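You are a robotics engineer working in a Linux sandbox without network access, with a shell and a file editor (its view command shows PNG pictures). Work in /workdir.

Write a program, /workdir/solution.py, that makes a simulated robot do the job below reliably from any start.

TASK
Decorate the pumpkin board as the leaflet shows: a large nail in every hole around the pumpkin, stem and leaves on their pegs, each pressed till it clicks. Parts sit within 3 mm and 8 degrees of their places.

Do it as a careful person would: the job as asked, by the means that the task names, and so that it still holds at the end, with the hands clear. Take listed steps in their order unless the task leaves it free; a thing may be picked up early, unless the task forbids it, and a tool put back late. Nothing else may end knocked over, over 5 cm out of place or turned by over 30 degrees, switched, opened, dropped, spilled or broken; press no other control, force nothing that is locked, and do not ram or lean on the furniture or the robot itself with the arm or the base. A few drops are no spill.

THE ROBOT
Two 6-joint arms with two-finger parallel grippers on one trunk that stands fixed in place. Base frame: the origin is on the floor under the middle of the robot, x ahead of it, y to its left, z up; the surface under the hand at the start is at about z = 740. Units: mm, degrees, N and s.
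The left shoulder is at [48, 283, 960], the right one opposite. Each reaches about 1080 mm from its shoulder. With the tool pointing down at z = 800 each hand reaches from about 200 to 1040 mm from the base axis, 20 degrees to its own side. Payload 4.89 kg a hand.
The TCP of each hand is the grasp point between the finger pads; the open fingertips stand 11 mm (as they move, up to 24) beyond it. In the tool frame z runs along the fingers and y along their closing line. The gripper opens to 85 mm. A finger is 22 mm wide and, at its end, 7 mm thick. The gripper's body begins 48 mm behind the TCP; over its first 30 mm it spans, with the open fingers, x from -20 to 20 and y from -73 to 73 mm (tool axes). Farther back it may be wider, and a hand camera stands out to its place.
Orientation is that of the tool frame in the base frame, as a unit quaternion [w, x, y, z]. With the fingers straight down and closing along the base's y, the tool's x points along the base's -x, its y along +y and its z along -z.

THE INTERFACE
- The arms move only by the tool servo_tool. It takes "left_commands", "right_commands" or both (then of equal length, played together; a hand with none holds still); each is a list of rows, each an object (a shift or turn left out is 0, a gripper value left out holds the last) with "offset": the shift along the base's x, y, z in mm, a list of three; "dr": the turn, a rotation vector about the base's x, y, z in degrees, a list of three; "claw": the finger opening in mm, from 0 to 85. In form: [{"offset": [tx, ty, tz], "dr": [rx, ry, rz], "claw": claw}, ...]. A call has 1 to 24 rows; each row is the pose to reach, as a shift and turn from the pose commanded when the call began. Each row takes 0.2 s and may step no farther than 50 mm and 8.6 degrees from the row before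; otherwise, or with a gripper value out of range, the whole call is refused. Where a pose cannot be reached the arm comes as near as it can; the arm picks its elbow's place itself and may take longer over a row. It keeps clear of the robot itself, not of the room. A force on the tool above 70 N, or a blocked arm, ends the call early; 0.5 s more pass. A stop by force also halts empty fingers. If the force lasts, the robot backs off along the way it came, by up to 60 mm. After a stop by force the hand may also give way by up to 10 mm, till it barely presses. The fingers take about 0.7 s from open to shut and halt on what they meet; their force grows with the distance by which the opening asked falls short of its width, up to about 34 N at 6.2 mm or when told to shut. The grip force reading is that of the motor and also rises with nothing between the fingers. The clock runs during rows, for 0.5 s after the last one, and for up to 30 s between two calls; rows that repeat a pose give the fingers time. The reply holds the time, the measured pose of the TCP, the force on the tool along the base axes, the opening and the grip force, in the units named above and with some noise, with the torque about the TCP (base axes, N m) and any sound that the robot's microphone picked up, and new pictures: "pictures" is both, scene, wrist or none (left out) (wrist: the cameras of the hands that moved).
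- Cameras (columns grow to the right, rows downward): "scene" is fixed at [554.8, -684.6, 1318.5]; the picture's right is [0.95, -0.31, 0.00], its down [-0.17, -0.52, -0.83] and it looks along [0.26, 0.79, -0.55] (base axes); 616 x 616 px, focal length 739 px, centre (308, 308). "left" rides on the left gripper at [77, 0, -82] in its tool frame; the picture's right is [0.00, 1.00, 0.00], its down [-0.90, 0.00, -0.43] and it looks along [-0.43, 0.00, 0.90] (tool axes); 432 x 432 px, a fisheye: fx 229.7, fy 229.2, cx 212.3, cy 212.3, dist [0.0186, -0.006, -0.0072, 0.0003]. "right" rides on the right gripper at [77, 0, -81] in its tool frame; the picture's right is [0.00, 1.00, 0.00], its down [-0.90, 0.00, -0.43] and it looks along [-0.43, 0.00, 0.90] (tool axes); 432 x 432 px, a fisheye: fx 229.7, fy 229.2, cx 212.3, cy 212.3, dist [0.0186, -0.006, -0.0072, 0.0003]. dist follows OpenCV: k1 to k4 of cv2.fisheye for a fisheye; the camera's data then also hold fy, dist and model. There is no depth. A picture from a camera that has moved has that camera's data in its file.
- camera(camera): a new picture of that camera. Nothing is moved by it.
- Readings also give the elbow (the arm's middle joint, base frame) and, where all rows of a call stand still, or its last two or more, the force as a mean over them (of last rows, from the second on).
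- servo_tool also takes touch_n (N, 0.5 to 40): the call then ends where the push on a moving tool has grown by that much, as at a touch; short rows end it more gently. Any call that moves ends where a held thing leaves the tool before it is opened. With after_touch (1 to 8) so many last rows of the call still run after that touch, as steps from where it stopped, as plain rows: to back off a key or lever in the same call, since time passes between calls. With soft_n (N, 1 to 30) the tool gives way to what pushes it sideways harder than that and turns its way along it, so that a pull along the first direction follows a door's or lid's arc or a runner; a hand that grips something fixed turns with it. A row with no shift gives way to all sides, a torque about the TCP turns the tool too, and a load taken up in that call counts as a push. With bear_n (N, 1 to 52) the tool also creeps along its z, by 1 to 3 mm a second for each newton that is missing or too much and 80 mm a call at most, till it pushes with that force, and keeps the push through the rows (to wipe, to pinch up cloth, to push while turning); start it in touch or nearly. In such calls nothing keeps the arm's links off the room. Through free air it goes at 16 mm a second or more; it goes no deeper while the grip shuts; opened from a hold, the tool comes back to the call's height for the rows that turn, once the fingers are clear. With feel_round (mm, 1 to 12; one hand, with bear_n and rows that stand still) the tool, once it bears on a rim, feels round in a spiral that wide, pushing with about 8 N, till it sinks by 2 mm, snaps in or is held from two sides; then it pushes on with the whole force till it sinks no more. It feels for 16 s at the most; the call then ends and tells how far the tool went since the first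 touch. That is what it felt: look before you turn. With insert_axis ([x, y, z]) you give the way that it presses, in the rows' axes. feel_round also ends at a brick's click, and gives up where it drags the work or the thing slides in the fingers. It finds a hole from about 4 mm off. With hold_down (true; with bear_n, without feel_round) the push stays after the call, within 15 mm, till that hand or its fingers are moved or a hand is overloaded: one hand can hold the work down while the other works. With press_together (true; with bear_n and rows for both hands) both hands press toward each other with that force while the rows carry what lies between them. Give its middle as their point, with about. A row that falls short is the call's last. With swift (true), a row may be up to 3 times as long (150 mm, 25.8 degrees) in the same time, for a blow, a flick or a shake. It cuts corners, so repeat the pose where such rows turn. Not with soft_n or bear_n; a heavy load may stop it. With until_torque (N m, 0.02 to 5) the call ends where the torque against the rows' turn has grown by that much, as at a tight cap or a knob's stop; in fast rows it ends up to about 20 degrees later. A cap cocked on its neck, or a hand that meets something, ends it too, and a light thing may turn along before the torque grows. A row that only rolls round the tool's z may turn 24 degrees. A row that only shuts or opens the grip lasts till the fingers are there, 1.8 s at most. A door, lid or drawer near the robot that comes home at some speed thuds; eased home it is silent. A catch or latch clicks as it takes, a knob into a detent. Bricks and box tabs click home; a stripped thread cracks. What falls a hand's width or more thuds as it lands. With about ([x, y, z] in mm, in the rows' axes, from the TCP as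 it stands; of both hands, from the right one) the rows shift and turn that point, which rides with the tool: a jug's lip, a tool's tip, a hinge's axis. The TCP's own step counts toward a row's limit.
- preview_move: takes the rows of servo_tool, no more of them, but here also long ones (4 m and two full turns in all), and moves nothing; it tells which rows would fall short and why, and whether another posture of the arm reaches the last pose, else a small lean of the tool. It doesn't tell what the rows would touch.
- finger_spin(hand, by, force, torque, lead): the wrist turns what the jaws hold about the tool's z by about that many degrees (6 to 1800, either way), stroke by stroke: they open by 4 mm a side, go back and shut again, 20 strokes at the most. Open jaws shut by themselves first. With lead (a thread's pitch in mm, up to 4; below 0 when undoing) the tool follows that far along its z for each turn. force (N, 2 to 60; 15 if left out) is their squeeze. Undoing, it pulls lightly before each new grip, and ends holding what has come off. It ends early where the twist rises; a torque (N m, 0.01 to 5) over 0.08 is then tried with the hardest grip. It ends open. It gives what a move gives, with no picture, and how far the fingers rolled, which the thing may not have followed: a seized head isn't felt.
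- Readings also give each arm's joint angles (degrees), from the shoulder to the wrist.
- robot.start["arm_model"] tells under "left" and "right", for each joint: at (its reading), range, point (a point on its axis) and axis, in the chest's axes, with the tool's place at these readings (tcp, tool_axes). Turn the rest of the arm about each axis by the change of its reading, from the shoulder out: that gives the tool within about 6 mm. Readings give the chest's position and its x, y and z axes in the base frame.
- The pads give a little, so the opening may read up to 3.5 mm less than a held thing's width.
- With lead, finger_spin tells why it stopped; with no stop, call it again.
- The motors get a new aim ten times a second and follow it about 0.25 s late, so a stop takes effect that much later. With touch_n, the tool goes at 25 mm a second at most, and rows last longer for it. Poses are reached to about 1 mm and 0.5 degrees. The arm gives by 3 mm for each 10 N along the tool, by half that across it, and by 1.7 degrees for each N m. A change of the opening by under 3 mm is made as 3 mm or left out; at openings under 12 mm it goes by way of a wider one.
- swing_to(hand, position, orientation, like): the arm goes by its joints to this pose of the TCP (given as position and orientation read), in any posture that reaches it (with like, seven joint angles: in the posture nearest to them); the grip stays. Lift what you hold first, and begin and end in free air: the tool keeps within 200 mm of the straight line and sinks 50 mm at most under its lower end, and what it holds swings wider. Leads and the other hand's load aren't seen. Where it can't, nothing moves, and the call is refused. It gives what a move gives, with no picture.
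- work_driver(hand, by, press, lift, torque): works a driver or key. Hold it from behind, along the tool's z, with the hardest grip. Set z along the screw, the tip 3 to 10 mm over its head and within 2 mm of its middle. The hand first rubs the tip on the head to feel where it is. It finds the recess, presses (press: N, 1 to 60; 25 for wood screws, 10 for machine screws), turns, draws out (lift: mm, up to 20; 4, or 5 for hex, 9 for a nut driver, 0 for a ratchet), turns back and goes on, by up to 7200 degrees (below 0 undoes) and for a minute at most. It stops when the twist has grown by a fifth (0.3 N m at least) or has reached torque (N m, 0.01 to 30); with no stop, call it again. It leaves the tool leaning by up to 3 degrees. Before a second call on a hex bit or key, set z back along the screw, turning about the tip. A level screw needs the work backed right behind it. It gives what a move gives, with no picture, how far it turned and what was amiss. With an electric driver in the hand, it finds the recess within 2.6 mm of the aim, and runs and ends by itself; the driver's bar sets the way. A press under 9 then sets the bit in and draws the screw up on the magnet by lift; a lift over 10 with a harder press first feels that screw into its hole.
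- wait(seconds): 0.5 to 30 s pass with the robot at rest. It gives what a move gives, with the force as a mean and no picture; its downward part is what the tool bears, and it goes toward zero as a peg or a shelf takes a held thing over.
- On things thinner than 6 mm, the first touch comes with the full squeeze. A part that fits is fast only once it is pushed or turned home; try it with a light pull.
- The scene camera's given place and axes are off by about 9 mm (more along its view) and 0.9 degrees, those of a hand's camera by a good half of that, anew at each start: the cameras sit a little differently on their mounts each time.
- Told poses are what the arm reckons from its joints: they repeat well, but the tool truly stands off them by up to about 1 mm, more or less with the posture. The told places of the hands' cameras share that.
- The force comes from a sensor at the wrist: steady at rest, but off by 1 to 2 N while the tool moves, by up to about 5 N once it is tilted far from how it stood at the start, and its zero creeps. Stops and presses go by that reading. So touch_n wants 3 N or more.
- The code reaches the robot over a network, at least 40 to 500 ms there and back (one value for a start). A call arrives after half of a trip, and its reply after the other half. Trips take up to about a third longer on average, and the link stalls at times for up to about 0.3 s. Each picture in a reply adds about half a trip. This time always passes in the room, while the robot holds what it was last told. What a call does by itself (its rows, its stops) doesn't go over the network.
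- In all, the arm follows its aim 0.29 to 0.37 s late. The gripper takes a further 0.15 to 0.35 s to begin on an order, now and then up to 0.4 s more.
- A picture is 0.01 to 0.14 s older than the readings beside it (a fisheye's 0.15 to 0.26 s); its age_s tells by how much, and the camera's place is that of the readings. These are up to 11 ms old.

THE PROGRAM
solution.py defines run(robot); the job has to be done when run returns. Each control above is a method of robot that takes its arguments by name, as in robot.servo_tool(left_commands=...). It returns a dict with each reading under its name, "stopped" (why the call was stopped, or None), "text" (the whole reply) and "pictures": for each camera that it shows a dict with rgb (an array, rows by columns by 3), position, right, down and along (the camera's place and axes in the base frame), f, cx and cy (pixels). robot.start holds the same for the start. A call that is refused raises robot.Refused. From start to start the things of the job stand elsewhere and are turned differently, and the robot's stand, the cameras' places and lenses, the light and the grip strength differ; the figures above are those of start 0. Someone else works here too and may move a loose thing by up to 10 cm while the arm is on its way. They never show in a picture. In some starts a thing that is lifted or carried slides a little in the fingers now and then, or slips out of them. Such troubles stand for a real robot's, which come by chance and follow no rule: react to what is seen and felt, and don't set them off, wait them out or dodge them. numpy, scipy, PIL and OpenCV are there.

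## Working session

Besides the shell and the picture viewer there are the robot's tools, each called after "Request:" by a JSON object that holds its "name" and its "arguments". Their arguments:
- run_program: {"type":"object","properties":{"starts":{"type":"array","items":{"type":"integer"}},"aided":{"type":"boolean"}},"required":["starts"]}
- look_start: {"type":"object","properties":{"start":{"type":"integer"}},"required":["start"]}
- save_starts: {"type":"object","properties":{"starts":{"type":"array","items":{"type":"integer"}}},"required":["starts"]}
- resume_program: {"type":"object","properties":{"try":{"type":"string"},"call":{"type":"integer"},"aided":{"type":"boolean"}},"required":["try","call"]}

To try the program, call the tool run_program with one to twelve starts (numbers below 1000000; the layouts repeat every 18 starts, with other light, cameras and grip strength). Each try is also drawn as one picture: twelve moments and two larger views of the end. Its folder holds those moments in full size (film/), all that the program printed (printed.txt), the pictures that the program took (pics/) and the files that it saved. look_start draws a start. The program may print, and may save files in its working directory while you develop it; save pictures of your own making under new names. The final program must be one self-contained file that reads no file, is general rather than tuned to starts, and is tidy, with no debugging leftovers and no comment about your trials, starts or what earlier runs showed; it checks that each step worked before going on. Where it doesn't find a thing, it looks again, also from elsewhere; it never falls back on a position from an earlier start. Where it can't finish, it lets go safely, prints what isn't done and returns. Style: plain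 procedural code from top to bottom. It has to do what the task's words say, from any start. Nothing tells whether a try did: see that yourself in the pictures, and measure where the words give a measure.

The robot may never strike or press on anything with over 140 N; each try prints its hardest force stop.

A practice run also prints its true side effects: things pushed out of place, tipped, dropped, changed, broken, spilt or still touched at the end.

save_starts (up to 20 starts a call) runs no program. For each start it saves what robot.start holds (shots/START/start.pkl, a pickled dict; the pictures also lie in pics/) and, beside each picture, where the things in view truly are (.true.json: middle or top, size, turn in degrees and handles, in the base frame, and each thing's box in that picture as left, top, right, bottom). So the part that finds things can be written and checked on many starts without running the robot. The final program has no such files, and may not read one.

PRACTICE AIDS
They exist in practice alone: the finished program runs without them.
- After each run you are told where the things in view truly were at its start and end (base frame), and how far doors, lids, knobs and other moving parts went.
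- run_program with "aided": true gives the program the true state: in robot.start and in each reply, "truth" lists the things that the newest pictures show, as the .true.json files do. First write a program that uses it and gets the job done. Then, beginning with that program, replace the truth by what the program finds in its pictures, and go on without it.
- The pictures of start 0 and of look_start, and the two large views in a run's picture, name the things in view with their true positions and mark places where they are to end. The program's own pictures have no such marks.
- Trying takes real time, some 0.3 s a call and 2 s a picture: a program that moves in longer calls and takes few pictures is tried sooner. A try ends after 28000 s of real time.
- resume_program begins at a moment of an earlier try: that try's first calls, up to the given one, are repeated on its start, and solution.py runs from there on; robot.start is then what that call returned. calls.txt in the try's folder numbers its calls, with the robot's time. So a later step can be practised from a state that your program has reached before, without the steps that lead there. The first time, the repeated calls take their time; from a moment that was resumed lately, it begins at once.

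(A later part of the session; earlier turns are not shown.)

```bash
cd /workdir && cat src/40_map.py
```

```text
# ---------------------------------------------------------------- the table and what stands on it

CORNER, CELLS = np.array([280.0, -780.0]), (1600, 1000)
TALL, WALL = 270.0, 2000.0
LEAFLET_HALF, LEAFLET_LEAN = 213, 27.0


def cells(step):
    """The middle of every step-th cell of the table's map, which has one cell to the mm."""
    return np.stack(np.meshgrid(np.arange(0, CELLS[1], step), np.arange(0, CELLS[0], step)), -1) + CORNER


def enlarge(layer, step):
    shift = np.array([[step, 0, 0], [0, step, 0]], np.float32)
    return cv2.warpAffine(layer.astype(np.float32), shift, CELLS[::-1], borderMode=cv2.BORDER_REPLICATE)


def lookup(layer, points):
    k = np.round(np.asarray(points)[..., :2] - CORNER).astype(int)
    return layer[np.clip(k[..., 1], 0, CELLS[0] - 1), np.clip(k[..., 0], 0, CELLS[1] - 1)]


def paint(layer, outline, value, margin=0):
    points = [np.round((outline - CORNER) * 16).astype(np.int32)]
    cv2.fillPoly(layer, points, value, shift=4)
    if margin:
        cv2.polylines(layer, points, True, value, 2 * margin, shift=4)


def grown(layer, radius):
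    return cv2.dilate(layer, cv2.getStructuringElement(cv2.MORPH_ELLIPSE, (2 * radius + 1, 2 * radius + 1)))


def learn_table_hue(hand, pics):
    """The table is the bluest large thing in view; all hues are measured from it."""
    hues = np.concatenate([pic['hue'][::4, ::4][pic['clear'][::4, ::4] > 0] for pic in pics])
    hues = hues[hues[:, 2] < 0.2, :2]
    S['table hue'][hand] = np.median(hues[hues.sum(1) < np.median(hues.sum(1))], 0)


def hue_at(pic, points):
    """Red over green and green over blue, beyond the table's; what glares has lost its colour and counts as warm."""
    found, table = sample(pic, points, pic['hue']), S['table hue'][pic['hand']]
    return found[..., :2] - table + found[..., 2:] * (np.maximum(table, 0) + 0.04)


def view_weight(pic, points):
    """Near views from straight above count most."""
    distance = np.linalg.norm(points - pic['place'], axis=-1)
    return visible(pic, points) * (distance / 200) ** -4 * (np.abs(pic['place'][2] - points[..., 2]) / distance) ** 6


def hue_mosaic(pics, points, height):
    total, weight = np.zeros(points.shape[:-1] + (2,)), np.zeros(points.shape[:-1])
    for pic in pics:
        near = np.linalg.norm(points - pic['place'][:2], axis=-1) < 1.5 * (pic['place'][2] - S['table'][pic['hand']])
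        if near.any():
            surface = at_height(points, S['table'][pic['hand']] + height)[near]
            w = view_weight(pic, surface) ** 2
            total[near] += w[:, None] * hue_at(pic, surface)
            weight[near] += w
    return (total / (weight[..., None] + 1e-30)).astype(np.float32), weight > 0


def carve(pics, bare, step):
    """For each cell, the height from which on some view shows the bare table behind it."""
    points = cells(step)
    covered = (lookup(bare, points) == 0) & (lookup(grown(bare, 120), points) > 0)
    levels = np.r_[np.arange(4, 60, 6.0), np.arange(64, TALL, 12.0)]
    column = np.repeat(points[covered][:, None], len(levels), 1)
    free = np.zeros(column.shape[:2], bool)
    open_table = cv2.erode(bare, np.ones((5, 5)))
    for pic in pics:
        table = S['table'][pic['hand']]
        near = np.linalg.norm(column[:, 0] - pic['place'][:2], axis=1) < 420
        spots = at_height(column[near], table + levels)
        drop = pic['place'][2] - spots[..., 2:]
        behind = pic['place'] + (spots - pic['place']) * (pic['place'][2] - table) / np.maximum(drop, 1)
        free[near] |= (visible(pic, spots) & (drop[..., 0] > 20) & (lookup(open_table, behind) > 0)
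                       & (hue_at(pic, spots).sum(-1) < 0.05))
    free = free[:, :-2] & free[:, 1:-1] & free[:, 2:]
    heights = np.where(lookup(bare, points) > 0, 0, TALL).astype(np.float32)
    heights[covered] = np.where(free.any(1), levels[free.argmax(1)], TALL)
    tall = grown(np.where(heights > 80, cv2.medianBlur(heights, 3), 0), 4)
    return enlarge(np.where(heights > 0, np.maximum(heights, tall), 0), step)


def match_outline(likeness, allowed, points, outline, yaws):
    """Where the outline best encloses the likeness, within the allowed cells: pose and score."""
    inside, outside = (likeness * allowed).astype(np.float32), likeness.astype(np.float32)
    step = points[0, 1, 0] - points[0, 0, 0]
    half = int(np.linalg.norm(outline, axis=1).max() / step) + 6
    best = (np.zeros(3), -1.0)
    for yaw in yaws:
        body = np.zeros((2 * half + 1, 2 * half + 1), np.float32)
        corners = placed(np.array([0, 0, yaw]), outline) / step + half
        cv2.fillPoly(body, [np.round(corners * 16).astype(np.int32)], 1, shift=4)
        band = grown(body, round(8 / step)) - body
        body = cv2.erode(body, np.ones((2, 2)))
        score = cv2.filter2D(inside, -1, body / body.sum()) - cv2.filter2D(outside, -1, band / band.sum())
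        row, column = np.unravel_index(score.argmax(), score.shape)
        if score[row, column] > best[1]:
            best = np.r_[points[row, column], yaw], score[row, column]
    return best


def fit_outline(pics, outline, pose, foot, thick, spacing, reaches=(4.0, 2.5, 1.5), tint=1.0):
    """Fits a flat coloured thing's silhouette; returns the pose and the share of its edge that agrees.

    With a tint of 1 only colour counts, so that shadows don't show; with less, brightness counts too.
    """
    points, normals = edge_points(outline, spacing)
    for reach in reaches:
        where, out = placed(pose, points), placed(np.r_[0, 0, pose[2]], normals)
        targets, in_view = [], 0
        for pic in pics:
            facing = ((pic['place'][:2] - where) * out).sum(1) > 0
            z = S['table'][pic['hand']] + foot + np.where(facing, 0, thick)
            balance = np.exp(S['table hue'][pic['hand']])
            pale = mixed(pic, (-0.5 * tint / balance[0], -0.5 * tint, balance[1]))
            offset, rise = edge_offsets(pic, pale, where, out, z[:, None], reach)
            in_view += np.isfinite(rise).sum()
            good = np.flatnonzero(np.nan_to_num(rise) > 4)
            targets.append((good, where[good] + offset[good, None] * out[good], np.where(facing[good], 0.6, 1.0)))
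        index, target, weight = (np.concatenate(column) for column in zip(*targets))
        if len(index) < 8:
            return pose, 0.0
        start = pose
        fit = least_squares(lambda p: np.r_[weight * ((placed(p, points[index]) - target) * out[index]).sum(1),
                                            0.05 * (p - start)], pose, loss='cauchy', f_scale=0.25 * reach)
        pose = fit.x
    return pose, (np.abs(fit.fun[:-3]) < 0.8).sum() / in_view


def find_blocks(pics, heights):
    """The flat wooden blocks, which are as thick as the board."""
    points = cells(3)
    hue, _ = hue_mosaic(pics, points, BOARD_THICK)
    wood, allowed = np.clip(hue.sum(-1) / 0.1 - 1.2, 0, 1), lookup(heights, points) < 130
    blocks = []
    for _ in range(4):
        pose, score = match_outline(wood, allowed, points, BLOCK, np.arange(0, 180, 6.0))
        if score < 0.45:
            break
        near = sorted(pics, key=lambda pic: np.linalg.norm(pic['place'][:2] - pose[:2]))[:8]
        pose, agreement = fit_outline(near, BLOCK, pose, 0, BOARD_THICK, 8, (6.0, 3.0, 2.0))
        if agreement > 0.5:
            blocks.append(pose)
        allowed &= np.linalg.norm(points - pose[:2], axis=-1) > 60
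    return blocks


def follow_block(pose, pics):
    """Updates a block's pose from those pictures that show it from close by; returns whether they do."""
    def shows(pic):
        rim = at_height(placed(pose, edge_points(BLOCK, 12)[0]), board_top(pic['hand']))
        return visible(pic, rim).mean() > 0.4 and np.linalg.norm(pic['place'] - rim.mean(0)) < 240

    near = [pic for pic in pics if shows(pic)]
    shifts = [np.zeros(3)] + [np.r_[9 * along(bearing), yaw] for bearing in range(0, 360, 90) for yaw in (-10, 10)]
    fits = [fit_outline(near, BLOCK, pose + shift, 0, BOARD_THICK, 4, (8.0, 4.0, 2.0)) for shift in shifts if near]
    fitted, agreement = max(fits, key=lambda fit: fit[1], default=(pose, 0))
    if agreement > 0.78:
        note('block', fitted - pose, agreement) if np.abs(fitted - pose).max() > 2 else None
        pose[:] = fitted
    return agreement > 0.78


def slabs():
    """The board and the blocks, each as its pose and outline."""
    return [(S['board'], BOARD_HALF * SQUARE)] + [(pose, BLOCK) for pose in S['blocks']]


def lean_leaflet(heights, bare, back):
    """No view gets behind the leaflet, so it is mapped as a wall; it truly leans back from its straight foot."""
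    covered = cv2.erode(1 - bare, np.ones((1, 40)), anchor=(0, 0))
    feet = (covered > np.roll(covered, 1, 1)).astype(np.float32)
    straight = cv2.blur(ndimage.gaussian_filter1d(feet, 3.0) * 7.5, (1, 2 * LEAFLET_HALF))
    ahead, aside = (cells(1) - S['board'][:2]).transpose(2, 0, 1)
    straight[(ahead < 0) | (np.abs(aside) > LEAFLET_HALF)] = straight[:, back - 80:] = 0
    row, foot = np.unravel_index(straight.argmax(), straight.shape)
    note('leaflet', foot + CORNER[0], row + CORNER[1], straight[row, foot])
    if straight[row, foot] > 0.5:
        slope = np.clip((np.arange(CELLS[1]) - foot + 5) / np.tan(np.radians(LEAFLET_LEAN)), 0, TALL)[foot - 20:]
        rows, wider = (np.abs(np.arange(CELLS[0]) - row) <= LEAFLET_HALF + more for more in (0, 25))
        heights[wider, foot - 20:] = np.minimum(heights[wider, foot - 20:], slope)
        heights[rows, foot - 20:] = slope


def table_edges(bare):
    """The map's columns of the table's front and back edges and the row of its left edge; walls stand at the last two."""
    rows = bare[bare.any(1)]
    fronts, backs = rows.argmax(1), CELLS[1] - rows[:, ::-1].argmax(1)
    front = int(np.median(fronts))
    left = np.percentile(CELLS[0] - bare[::-1, front + 40:front + 540].argmax(0), 35)
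    return front, int(np.median(backs[backs >= np.percentile(backs, 80)])), int(left)


def map_table(pics):
    """Maps the table's extent, the blocks, and the height of everything that isn't part of the job."""
    hue, seen = hue_mosaic(pics, cells(2), 0)
    covered = ((cv2.GaussianBlur(hue.sum(-1), (0, 0), 1) > 0.06) | ~seen).astype(np.uint8)
    covered = enlarge(cv2.morphologyEx(covered, cv2.MORPH_OPEN, np.ones((4, 4))), 2)
    labels, _ = ndimage.label(covered < 0.5)
    bare = (labels == 1 + np.bincount(labels.ravel())[1:].argmax()).astype(np.uint8)
    paint(bare, placed(S['board'], BOARD_HALF * SQUARE), 0)
    heights = carve(pics, bare, 4)
    S['blocks'] = find_blocks(pics, heights)
    for pose, outline in slabs():
        paint(heights, placed(pose, outline), 0, 22)
    heights[heights <= 10] = 0
    front, back, left = table_edges(bare)
    lean_leaflet(heights, bare, back)
    S['front'], S['left'] = CORNER + (front, left)
    heights[:, :front + 27] = 0
    heights[left + 5:] = heights[:, back + 5:] = WALL
    S['others'] = np.minimum(heights, S['charted'])
    S['foreign'] = cv2.morphologyEx((S['others'] > 0).astype(np.uint8), cv2.MORPH_OPEN,
                                    cv2.getStructuringElement(cv2.MORPH_ELLIPSE, (55, 55)))


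def supports(margin=0):
    """The height of the flat surface under each cell: the table, the board or a block."""
    layer = np.zeros(CELLS, np.float32)
    for pose, outline in slabs():
        paint(layer, placed(pose, outline), BOARD_THICK, margin)
    return layer
```

```bash
cd /workdir && cat src/50_things.py src/55_propped.py
```

```text
# ---------------------------------------------------------------- finding the parts and the nails

def part_outline(name):
    """The part's outline, anticlockwise, about its hole and in the axes that it has on the board."""
    if name == 'stem':
        return STEM_CORNERS - PEGS[name]
    base, tip = LEAF_ENDS[name] - PEGS[name]
    spine = np.linspace(base, tip, len(LEAF_HALF_WIDTHS))
    across = LEAF_HALF_WIDTHS[:, None] * along(heading_of(tip - base) + 90)
    return np.r_[spine - across, (spine + across)[-2:0:-1]]


def part_likeness(name, hue):
    red, yellow = hue[..., 0], hue[..., 1]
    if name == 'yellow leaf':
        return np.clip((yellow - 0.55) / 0.2, 0, 1) * (red > 0.08) * (red < 0.5)
    if name == 'green leaf':
        return np.clip((yellow - 0.12) / 0.15, 0, 1) * (red < 0.03)
    return np.clip((red + yellow - 0.1) / 0.12, 0, 1) * (red > 0.4 * yellow) * (red < 0.6)


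def find_part(name, pics, points):
    """The part as a dict of its pose, the height that it lies on and whether it leans on something; or None."""
    flat = supports()
    support = lookup(flat, points)
    hue, _ = hue_mosaic(pics, points, support + PART_THICK)
    blocks = np.zeros(CELLS, np.float32)
    for pose in S['blocks']:
        paint(blocks, placed(pose, BLOCK), 1, 4)
    likeness = part_likeness(name, hue) * ((lookup(blocks, points) == 0) | (name != 'stem'))
    allowed = lookup(S['foreign'], points) == 0
    outline = part_outline(name)
    for _ in range(3):
        pose, score = match_outline(likeness, allowed, points, outline, np.arange(0, 360, 8.0))
        if score < 0.45:
            return None
        foot = float(lookup(flat, placed(pose, outline.mean(0))))
        near = sorted(pics, key=lambda pic: -view_weight(pic, at_height(pose, S['table'][pic['hand']])))[:3]
        fits = [(*fit_outline(near, outline, start, foot + lift, PART_THICK, 3), lift)
                for start in part_starts(name, pose) for lift in (0, 5)]
        fitted, agreement, lift = max(fits, key=lambda fit: fit[1])
        if agreement > 0.45 or agreement > 0.3 and score > 0.7:
            return dict(name=name, pose=fitted, foot=foot, stance='lying', leaning=lift > 0 or agreement < 0.7, score=1.0, lead=1.0)
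        allowed &= np.linalg.norm(points - placed(pose, outline.mean(0)), axis=-1) > 20
    return None


def part_starts(name, pose):
    """The pose itself and, since a leaf looks much the same both ways round, its reverse."""
    middle = part_outline(name).mean(0)
    reverse = np.r_[placed(pose, 2 * middle), pose[2] + 180]
    return [pose] if name == 'stem' else [pose, reverse]


def surface_kinds():
    """Labels each cell by the even ground that a lying nail would show against; 0 where there is none."""
    kinds = (grown(S['others'], 2) < 12).astype(np.uint8)
    kinds[:, :int(S['front'] - CORNER[0]) + 25] = 0
    board = S['board']
    for pose, outline, kind in [(board, BOARD_HALF * SQUARE, 2)] + [(pose, BLOCK, 4) for pose in S['blocks']]:
        paint(kinds, placed(pose, outline), 0, 2 if kind == 2 else 1)
        paint(kinds, placed(pose, outline - 3 * np.sign(outline)), kind)
    for y in PLANK_LINES:
        paint(kinds, placed(board, SQUARE * [BOARD_HALF, 1] + [0, y]), 0)
    paint(kinds, placed(board, PUMPKIN + 1.2 * PUMPKIN_NORMALS), 0)
    paint(kinds, placed(board, PUMPKIN - 2.2 * PUMPKIN_NORMALS), 3)
    for hole in HOLES:
        paint(kinds, placed(board, hole + 3.8 * along(np.arange(0, 360, 30))), 0)
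    for name, peg in PEGS.items():
        paint(kinds, placed(board, peg + part_outline(name)), 0, 5)
    for part in S['loose']:
        if part['name'] in PEGS and part['score'] > SURE:
            paint(kinds, placed(part['pose'], part_outline(part['name'])), 0, 2)
    return kinds


def relief(pics, points, step, kinds, flat):
    """Fine light and dark marks at the points (x, y, height over the table), and where they are seen."""
    total, weight = np.zeros(points.shape[:2], np.float32), np.zeros(points.shape[:2], np.float32)
    for pic in pics:
        table = S['table'][pic['hand']]
        near = np.maximum(*(np.abs(points[..., k] - pic['place'][k]) for k in (0, 1))) < 1.1 * (pic['place'][2] - table)
        if not near.any():
            continue
        window = ndimage.find_objects(near.astype(np.uint8))[0]
        spots = points[window] + table * UP
        sight = (pic['place'] - spots) / (pic['place'][2] - spots[..., 2:])
        rise = points[window][..., 2:]
        kind = lookup(kinds, spots)
        ground = lookup(flat, spots)
        usable = visible(pic, spots) & (lookup(kinds, spots - sight * (rise - ground[..., None])) == kind)
        usable &= lookup(flat, spots + sight * np.maximum(BOARD_THICK + 1.5 - rise, 0)) <= ground
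        light = np.log(np.maximum(sample(pic, spots, pic['grey'], cv2.INTER_CUBIC), 0) + 25)
        warmth = hue_at(pic, spots).sum(-1)
        usable &= (warmth < 0.3) | (kind == 4) | (light < 4.3) & (kind == 1)
        level = np.where(kind == 4, -warmth, light + 1.5 * warmth * (kind == 1))
        marks = np.zeros_like(level)
        for value in np.unique(kind[kind > 0]):
            mask = (usable & (kind == value)).astype(np.float32)
            around, share = (cv2.GaussianBlur(a, (0, 0), 6 / step) for a in (level * mask, mask))
            marks += mask * (level - around / (share + 1e-6))
        w = view_weight(pic, spots) * usable * (kind > 0)
        total[window] += w * marks
        weight[window] += w
    return total / np.maximum(weight, 0.03), (weight > 0.015).astype(np.float32)


def shifted(image, step, s, t=0.0):
    """The image as it is s mm along its rows and t mm down its columns from each pixel."""
    shift = np.array([[1, 0, -s / step], [0, 1, -t / step]], np.float32)
    return cv2.warpAffine(image, shift, image.shape[::-1])


def ridges(marks, step, length):
    """How much brighter than both its sides a streak of this length along the rows is."""
    line = cv2.GaussianBlur(marks, (0, 0), sigmaX=0.3 * length / step, sigmaY=0.5 / step)
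    return line - np.maximum(shifted(line, step, 0, 3.2), shifted(line, step, 0, -3.2))


def shank_strength(marks, step):
    """How well a streak of a nail's length, and no longer, lies along the rows about each pixel."""
    ridge = ridges(marks, step, 9)
    pieces = np.array([shifted(ridge, step, s) for s in (-11, -4, 4, 11)])
    beyond = np.maximum(shifted(ridge, step, -28), 0) + np.maximum(shifted(ridge, step, 28), 0)
    return 0.5 * (pieces.min(0) + pieces.mean(0)) - 0.35 * beyond


PATCH = grid(np.zeros(2), 40, 0.5)[60:-60]


def nail_looks():
    """A lying nail's shank, head, cast shadow and halo over PATCH, for light from all round."""
    def drawn(outline, blur):
        image = np.zeros(PATCH.shape[:2], np.float32)
        corners = (outline - [HEAD_BACK, 0] - PATCH[0, 0]) * 8 - 0.5
        large = cv2.fillPoly(cv2.resize(image, None, fx=4, fy=4), [np.round(corners + 2).astype(np.int32)], 1)
        return cv2.GaussianBlur(cv2.resize(large, image.shape[::-1], interpolation=cv2.INTER_AREA), (0, 0), 2 * blur)

    shank = np.array([(0, -1.3), (NAIL_LENGTH - 3, -1.3), (NAIL_LENGTH, 0), (NAIL_LENGTH - 3, 1.3), (0, 1.3)])
    heights = HEAD_RADIUS - shank[:, :1] * np.tan(np.radians(NAIL_SLOPE))
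    rim = HEAD_RADIUS * along(np.arange(0, 360, 20.0))
    body, head = drawn(shank, 0.6), drawn(SQUARE * [0.8, 5.2], 0.6)
    aside = 1 - np.clip(body + head, 0, 1)
    halo = -(drawn(shank * [1, 2], 2.5) * np.linspace(1.3, 0, PATCH.shape[1]) + drawn(rim, 2.5)) * aside
    looks = []
    for light in [length * along(bearing) for length in (0.5, 1.0) for bearing in range(0, 360, 30)]:
        disc = (HEAD_RADIUS + rim[:, :1]) * light + rim * [0, 1] + np.sign(rim[:, :1] * light[0]) * [0.7, 0]
        cast = np.maximum(drawn(shank * [1, 1.3] + heights * light, 1.0), drawn(disc, 1.0))
        looks.append([body, head, -cast * aside, halo])
    return np.array(looks, np.float32)


NAIL_LOOKS = nail_looks()
SHANK_HEIGHTS = np.clip(3.4 - PATCH[..., 0] * np.tan(np.radians(NAIL_SLOPE)), 1.2, HEAD_RADIUS)


def nail_patch(pics, pose, foot, ground, height):
    """The marks about a nail's pose and on its level, and where they are seen."""
    points = placed(pose, PATCH)
    marks, seen = relief(pics, at_height(points, foot + height), 0.5, *ground)
    level = lookup(ground[1], points) == foot
    return marks * level, seen * level


def straighten(marks, pose):
    """Moves the pose onto the streak that the patch shows."""
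    s, t = np.arange(-15, 15.1, 3.0), np.arange(-3, 3.1, 0.5)
    ridge = np.maximum(ridges(marks, 0.5, 5), 0)[np.ix_(20 + (2 * t).astype(int), 80 + (2 * s).astype(int))]
    share = np.maximum(ridge - 0.5 * ridge.max(0), 0) + 1e-9
    slope, offset = np.polyfit(s, t @ share / share.sum(0), 1, w=np.sqrt(ridge.max(0) + 1e-3))
    return np.r_[placed(pose, [0, offset]), pose[2] + np.degrees(np.arctan(slope))]


def head_strength(marks, seen):
    """For each column of the patch, how clearly a head's rim lies across the middle row."""
    line = cv2.GaussianBlur(marks, (0, 0), 1.1)
    bar = seen * (line - np.maximum(shifted(line, 0.5, 2.8), shifted(line, 0.5, -2.8)))
    arms = np.array([bar[rows].sum(0) / (seen[rows].sum(0) + 1) for rows in (np.s_[11:16], np.s_[25:30])])
    return np.clip(0.5 * (arms.min(0) + arms.mean(0)), 0, 0.1)


def slide_to_head(marks, seen, heads, pose):
    """Moves the pose along the streak to where a nail, rather than endless stripes, best explains the patch."""
    shifts, shares = np.arange(-16, 17, 2), []
    for shift in shifts:
        window = np.s_[:, 16 + shift:PATCH.shape[1] - 24 + shift]
        w, looks = seen[window], NAIL_LOOKS[..., 16:-24]
        data, model = (w * (a - (w * a).sum(-1, keepdims=True) / (w.sum(-1, keepdims=True) + 1e-6))
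                       for a in (np.clip(marks[window], -0.3, 0.3), looks))
        data, model = data.ravel(), model.reshape(len(looks), 4, -1)
        overlap = model @ data
        amounts = np.linalg.solve(model @ model.transpose(0, 2, 1) + np.diag([0.5, 4, 2, 20]), overlap[..., None])[..., 0]
        explained = (amounts * overlap).sum(1) * (amounts[:, 2] + amounts[:, 3] > 0)
        shares.append(explained.max() / (data @ data + 0.012 ** 2 * len(data)) + 3 * heads[39 + shift:46 + shift].max())
    k = int(np.clip(np.argmax(shares), 1, len(shifts) - 2))
    a, b, c = shares[k - 1:k + 2]
    shift = shifts[k] / 2 + np.clip(0.5 * (a - c) / min(a - 2 * b + c, -1e-9), -1, 1)
    return np.r_[placed(pose, [shift, 0]), pose[2]], max(shares)


def fit_lying_nail(pics, pose, foot, ground):
    """Refines a nail's pose, finds which end is the head, and tells how sure it is of the nail and of that end."""
    def patch_at(at, height):
        return nail_patch(pics, at, foot, ground, height)

    pose = straighten(patch_at(pose, 3.4)[0], pose)
    heads, reverse = head_strength(*patch_at(pose, 8.0)), pose + [0, 0, 180]
    fits = [slide_to_head(*patch_at(start, SHANK_HEIGHTS), ends, start) for start, ends in ((pose, heads), (reverse, heads[::-1]))]
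    pose = max(fits, key=lambda fit: fit[1])[0]
    pose = straighten(patch_at(pose, SHANK_HEIGHTS)[0], pose)
    marks, seen = patch_at(pose, SHANK_HEIGHTS)
    pose, share = slide_to_head(marks, seen, head_strength(*patch_at(pose, 8.0)), pose)
    strength = shank_strength(marks, 0.5)[19:22, 76:85].max()
    flanked = min(seen[14:18, 46:90].mean(), seen[23:27, 46:90].mean())
    lead = abs(fits[0][1] - fits[1][1])
    plainness = min(strength / 0.08, 1) * min(0.5 + 2 * lead, 1) if foot else min(0.4 + strength / 0.08, 1)
    score = share * plainness * min(0.3 + 1.5 * flanked, 1)
    return dict(name='nail', pose=pose, foot=foot, stance='lying', score=score, lead=lead)


def turned_views(images, points, headings):
    """For each heading, the pose of a frame that has it along its rows, and the images in that frame."""
    step, size = points[0, 1, 0] - points[0, 0, 0], int(np.hypot(*points.shape[:2]))
    middle = (points[0, 0] + points[-1, -1]) / 2
    for heading in headings:
        frame = np.r_[placed(np.r_[middle, heading], np.full(2, -step * size / 2)), heading]
        back = np.c_[along(heading), along(heading + 90), (frame[:2] - points[0, 0]) / step]
        yield frame, [cv2.warpAffine(image, back, (size, size), flags=cv2.INTER_LINEAR | cv2.WARP_INVERSE_MAP) for image in images]


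def nails_by_streaks(pics, points, ground):
    """Nails that show as light streaks on even ground."""
    marks = relief(pics, at_height(points, lookup(ground[1], points) + 3.4), 1.0, *ground)[0]
    peaks = []
    for frame, (turned,) in turned_views([marks], points, np.arange(0, 180, 6.0)):
        score = shank_strength(turned, 1.0)
        for row, column in np.argwhere((score == cv2.dilate(score, np.ones((7, 21)))) & (score > 0.012)):
            peaks.append((score[row, column], np.r_[placed(frame, [column, row]), frame[2]]))
    nails, tried = [], []
    for _, pose in sorted(peaks, key=lambda peak: -peak[0]):
        if len(tried) < 100 and not any(same_streak(pose, other) for other in tried):
            tried.append(pose)
            near = sorted(pics, key=lambda pic: -view_weight(pic, at_height(pose, S['table'][pic['hand']])))
            nails.append(fit_lying_nail(near[:8], pose, float(lookup(ground[1], pose)), ground))
    return nails


def edge_field(pics, points, height, kinds):
    """The edges over the board's plain parts, as cosine and sine of twice their normal's heading, and where they are seen."""
    total, weight = 0, 0
    for pic in pics:
        spots = at_height(points, board_top(pic['hand']) + height)
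        behind = spots + (spots - pic['place']) * height / (pic['place'][2] - spots[..., 2:])
        level = np.log(np.maximum(sample(pic, spots, pic['grey'], cv2.INTER_CUBIC), 0) + 25)
        down, right = np.gradient(cv2.GaussianBlur(level, (0, 0), 0.7), 0.5)
        w = view_weight(pic, spots) * np.isin(lookup(kinds, behind), (2, 3))
        total += w * (right + 1j * down) ** 2 / (right ** 2 + down ** 2 + 0.04 ** 2)
        weight += w
    field = total / np.maximum(weight, 0.03)
    return np.dstack([field.real, field.imag, np.minimum(weight / 0.03, 1)]).astype(np.float32)


def nails_by_edges(pics, points, kinds):
    """Nails on the board's white, where they are no lighter than the ground and only their edges show."""
    def mean_over(field, normal, length, width):
        box = cv2.blur(field, (2 * length + 1, 2 * width + 1))
        return box[..., :2] @ along(2 * normal).astype(np.float32) / np.maximum(box[..., 2], 0.6)

    rims = np.concatenate([placed(S['board'], peg + part_outline(name)) for name, peg in PEGS.items()])
    white = points[lookup(kinds, points) == 2]
    if len(white) < 400:
        return []
    points = np.stack(np.meshgrid(*(np.arange(low - 5, high + 5, 0.5) for low, high in zip(white.min(0), white.max(0)))), -1)
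    fields = [edge_field(pics, points, height, kinds) for height in (3.4, 7.0)]
    nails = []
    for frame, (low, high) in turned_views(fields, points, np.arange(0, 180, 4.0)):
        sides, bars = mean_over(low, frame[2] + 90, 15, 1), mean_over(high, frame[2], 3, 2)
        pieces = np.array([shifted(sides, 0.5, s, t) for s in (-9, 9) for t in (-1.4, 1.4)])
        beyond = np.maximum(sum(shifted(sides, 0.5, s, t) for s in (-30, 30) for t in (-1.4, 1.4)), 0)
        shank = 0.5 * (pieces.min(0) + pieces.mean(0)) - 0.15 * beyond
        heads = np.array([shifted(bars, 0.5, s, -3.7) + shifted(bars, 0.5, s, 3.7) for s in (-HEAD_BACK, HEAD_BACK)]) / 2
        score = shank + 0.6 * np.clip(heads.max(0), -0.2, shank) - 0.08
        for row, column in np.argwhere((score == cv2.dilate(score, np.ones((15, 41)))) & (score > 0.15)):
            ends = heads[:, row, column]
            pose = np.r_[placed(frame, [column / 2, row / 2]), frame[2] + 180 * ends.argmax()]
            if (lookup(kinds, placed(pose, np.linspace((-19, 0), (19, 0), 20))) == 2).mean() > 0.2:
                in_shade = np.linalg.norm(rims - pose[:2], axis=1).min() < 18
                nails.append(dict(name='nail', pose=pose, foot=BOARD_THICK, stance='lying', lead=np.ptp(ends),
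                                  score=score[row, column] - 0.2 * in_shade))
    return nails


def upright_strength(pics, spot, foot):
    """How clearly most near views show a thin upright streak over the spot."""
    strengths = []
    for pic in sorted(pics, key=lambda pic: np.linalg.norm(pic['place'] - at_height(spot, S['table'][pic['hand']])))[:8]:
        sight = spot - pic['place'][:2]
        across = spot + np.arange(-5, 5.1, 0.5)[:, None] * along(heading_of(sight) + 90)
        plane = np.array([at_height(across, S['table'][pic['hand']] + foot + height) for height in range(16, 36)])
        if np.linalg.norm(sight) > 25 and visible(pic, plane).all():
            level = np.log(sample(pic, plane, pic['grey']) + 25).reshape(4, 5, -1).mean(1)
            sides = np.array([level[:, 7:14] - level[:, :7], level[:, 7:14] - level[:, 14:]])
            strengths.append(np.median(np.maximum(sides.min(0), -sides.max(0)), 0).max())
    return np.percentile(strengths, 35) if len(strengths) > 1 else 0.0


def nails_on_their_heads(pics, points, ground):
    """Nails that have fallen and stand tip up: a disc on the ground, with a streak over it."""
    down, right = np.gradient(relief(pics, at_height(points, lookup(ground[1], points) + 1), 1.0, *ground)[0])
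    rims = np.sort([shifted(c * right + s * down, 1.0, 5.3 * c, 5.3 * s) for c, s in along(np.arange(0, 360, 22.5)).tolist()], 0)
    discs = np.maximum(rims[2:8].mean(0), -rims[-8:-2].mean(0)) / 0.08
    nails = []
    for row, column in np.argwhere((discs == cv2.dilate(discs, np.ones((9, 9)))) & (discs > 0.35)):
        spot = points[row, column]
        foot = float(lookup(ground[1], spot))
        score = min(discs[row, column], upright_strength(pics, spot, foot) / 0.14, 0.9)
        nails.append(dict(name='nail', pose=np.r_[spot, 0], foot=foot, stance='upended', score=score, lead=1.0))
    return nails


def distinct(nails):
    """Of those that are one and the same nail, the surest."""
    kept = []
    for nail in sorted(nails, key=lambda nail: -nail['score']):
        if not any(same_nail(nail['pose'], other['pose']) for other in kept):
            kept.append(nail)
    return kept


def find_loose_nails(pics, points, least=0.25):
    """The loose nails as dicts of pose (middle, heading from head to tip), foot, stance and score, the surest first."""
    ground = surface_kinds(), supports(1)
    nails = (nails_by_streaks(pics, points, ground) + nails_by_edges(pics, points, ground[0])
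             + nails_on_their_heads(pics, points, ground))
    return distinct(nail for nail in nails if nail['score'] > least)


def same_streak(a, b):
    gap = placed(np.r_[0, 0, -b[2]], a[:2] - b[:2])
    return abs(gap[0]) < 26 and abs(gap[1]) < 4 or np.linalg.norm(gap) < 8


def same_nail(a, b):
    """Whether two poses lie on one streak, share their head, or overlap at their upper ends."""
    upper = np.linspace((-HEAD_BACK, 0), (5, 0), 13)
    gaps = np.linalg.norm(placed(a, upper)[:, None] - placed(b, upper), axis=-1)
    return same_streak(a, b) or gaps[0, 0] < 7 or gaps.min() < 3


def find_standing_nails(pics):
    """Nails that stand in a block, home or partly drawn: their heads hide the wood in every view."""
    nails = []
    r = np.linalg.norm(grid(np.zeros(2), 9, 0.5), axis=-1)
    disc, ring = ((mask / mask.sum()).astype(np.float32) for mask in (r < HEAD_RADIUS - 0.5, (r > 6.5) & (r < 9)))
    for pose, drawn in product(S['blocks'], (0, 4, 8)):
        points = placed(pose, grid(np.zeros(2), 76, 0.5)[76:-76])
        total, weight = np.zeros(points.shape[:2]), np.zeros(points.shape[:2])
        for pic in pics:
            top = board_top(pic['hand'])
            spots = at_height(points, top + NAIL_STANDS + drawn)
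            behind = pic['place'] + (spots - pic['place']) * (pic['place'][2] - top) / (pic['place'][2] - spots[..., 2:])
            inside = np.abs(placed(np.r_[0, 0, -pose[2]], behind[..., :2] - pose[:2])) < BLOCK[2] - 2
            w = view_weight(pic, spots) * inside.all(-1)
            total += w * np.clip(hue_at(pic, spots).sum(-1) / 0.18 - 0.7, 0, 1)
            weight += w
        wood = np.where(weight > 0.01, total / (weight + 1e-9), 1).astype(np.float32)
        score = cv2.filter2D(wood, -1, ring) - cv2.filter2D(wood, -1, disc) - 0.003 * drawn
        for row, column in np.argwhere((score == ndimage.maximum_filter(score, 25)) & (score > 0.55)):
            nails.append(dict(name='nail', pose=np.r_[points[row, column], 0], foot=BOARD_THICK + drawn, stance='standing',
                              score=score[row, column], lead=0.0))
    return distinct(nails)


def axis_points(nails, lengths):
    """Points at these lengths along nails given as rows of (x, y, height, heading, rise)."""
    flat, up = along(nails[:, 4]).T
    return nails[:, None, :3] + np.c_[flat[:, None] * along(nails[:, 3]), up][:, None] * np.asarray(lengths)[:, None]


def resting(nails, ground):
    """The height and rise at which each nail would rest, with its first end on the ground."""
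    reaches = np.arange(0, 34, 2.0)
    under = lookup(ground, nails[:, None, :2] + reaches[:, None] * along(nails[:, 3])[:, None])
    return np.c_[under[:, 0] + 4, np.degrees(np.arctan2(under[:, 1:] - under[:, :1] - 2.5, reaches[1:])).max(1)]


def shank_layers(pic):
    """The picture's brightness and greyness; its edges as cosine and sine of twice their heading, and where it is clear."""
    light = cv2.GaussianBlur(np.log(pic['grey'] + 25), (0, 0), 0.7)
    colour = np.abs(pic['hue'][..., :2] - S['table hue'][pic['hand']]).sum(-1)
    down, right = np.gradient(light)
    xx, xy, yy = (cv2.GaussianBlur(a, (0, 0), 1.4) for a in (right * right, right * down, down * down))
    edges = np.dstack([yy - xx, -2 * xy]) / (xx + yy + 0.015 ** 2)[..., None]
    return [np.dstack(layers).astype(np.float32) for layers in ([light, np.clip(1.5 - colour / 0.25, 0, 1)], [edges, pic['clear']])]


def shank_scores(views, nails, kinds):
    """How well the views show a shank along each axis: light over the table, grey over colours, by its edges over white."""
    points = axis_points(nails, np.r_[np.linspace(2, 37, 11), -8, 47])
    kind = lookup(kinds, points)
    on_white, on_block, on_part = kind == 1, kind == 2, kind == 3
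    total, seen = 0, 0
    for pic, tones, edges in views:
        spots = points + S['table'][pic['hand']] * UP
        across = np.cross(spots[:, -1] - spots[:, -2], spots[:, 5] - pic['place'])[:, None]
        across *= 3.2 / np.linalg.norm(across, axis=-1, keepdims=True)
        left, middle, right = (np.moveaxis(sample(pic, spots + side * across, tones), -1, 0) for side in (-1, 0, 1))
        lighter, greyer = middle - np.maximum(left, right)
        found = sample(pic, spots, edges)
        doubled = along(2 * heading_of(np.diff(project(pic, spots[:, -2:]), axis=1)[:, 0].T))
        even = np.clip(1.5 - np.abs(left - right)[0] / 0.3, 0, 1) * ((np.minimum(left, right) - middle)[0] < 0.2)
        signs = [even * (found[..., :2] * doubled[:, None]).sum(-1), greyer / 0.6, middle[1] * (middle[0] > 4.3) * (points[..., 2] < 42)]
        clear = found[..., 2] > 0.9
        total += clear * np.clip(np.select([on_white, on_block, on_part], signs, middle[1] * lighter / 0.1), -0.1, 1)
        seen += clear
    shown = total / np.maximum(seen, 0.6 * len(views))
    halves = np.array([shown[:, :6].mean(1), shown[:, 5:11].mean(1)])
    plain = (shown * ~on_white)[:, :11].sum(1) / np.maximum((~on_white)[:, :11].sum(1), 2)
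    return (halves.min(0) + halves.mean(0) + plain) / 3 - 0.3 * np.maximum(shown[:, 11:].max(1), 0)


def find_propped_nails(pics, middles):
    """Nails within 45 mm of the middles that lie across a step or on a part; either end may be the head."""
    ground, kinds, rng, found = supports(), np.zeros(CELLS, np.uint8), np.random.default_rng(0), []
    for pose, outline in slabs():
        paint(kinds, placed(pose, outline), 2 if outline is BLOCK else 1)
    for name in set(PEGS) & set(S['set']):
        outline = placed(S['board'], PEGS[name] + part_outline(name))
        paint(ground, outline, BOARD_THICK + PART_THICK)
        paint(kinds, outline - 2 * normals_of(outline), 3)
    pics = [dict(pic, clear=pic['with parts']) for pic in pics]
    for middle in middles:
        nails = rng.uniform([-45, -45, 0, 0, 0], [45, 45, 0, 360, 0], (150000, 5)) + np.r_[middle, 0, 0, 0]
        nails[:, 2::2] = resting(nails, ground)
        nails = nails[((np.abs(nails[:, 4] + 4) > 3) | (nails[:, 2] > BOARD_THICK + 5)) & (nails[:, 4] < 45)]
        near = sorted(pics, key=lambda pic: -view_weight(pic, at_height(middle, board_top(pic['hand']))))[:6]
        if len(nails) < 100 or len(near) < 2:
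            continue
        views = [(pic, *shank_layers(pic)) for pic in near]
        nails = nails[np.argsort(-shank_scores(views, nails, kinds))[:20]]
        rests = nails[:, None, 2::2]
        for spread in (1.0, 1.0, 0.6, 0.6, 0.3):
            tries = nails[:, None] + spread * rng.normal(0, [1.5, 1.5, 1.5, 3, 3], (len(nails), 120, 5))
            tries[..., 2::2] = np.clip(tries[..., 2::2], rests - (2.5, 7), rests + (2.5, 7))
            scores = shank_scores(views, tries.reshape(-1, 5), kinds).reshape(len(nails), -1)
            nails = tries[np.arange(len(nails)), scores.argmax(1)]
        for nail, centre, score in zip(nails, axis_points(nails, [HEAD_BACK])[:, 0], scores.max(1)):
            found.append(dict(name='nail', pose=np.r_[centre[:2], nail[3]], foot=centre[2] - 3.5, rise=nail[4],
                              stance='propped', score=min(0.7 * score, SURE), lead=1.0))
    return distinct(nail for nail in found if nail['score'] > 0.3)
```

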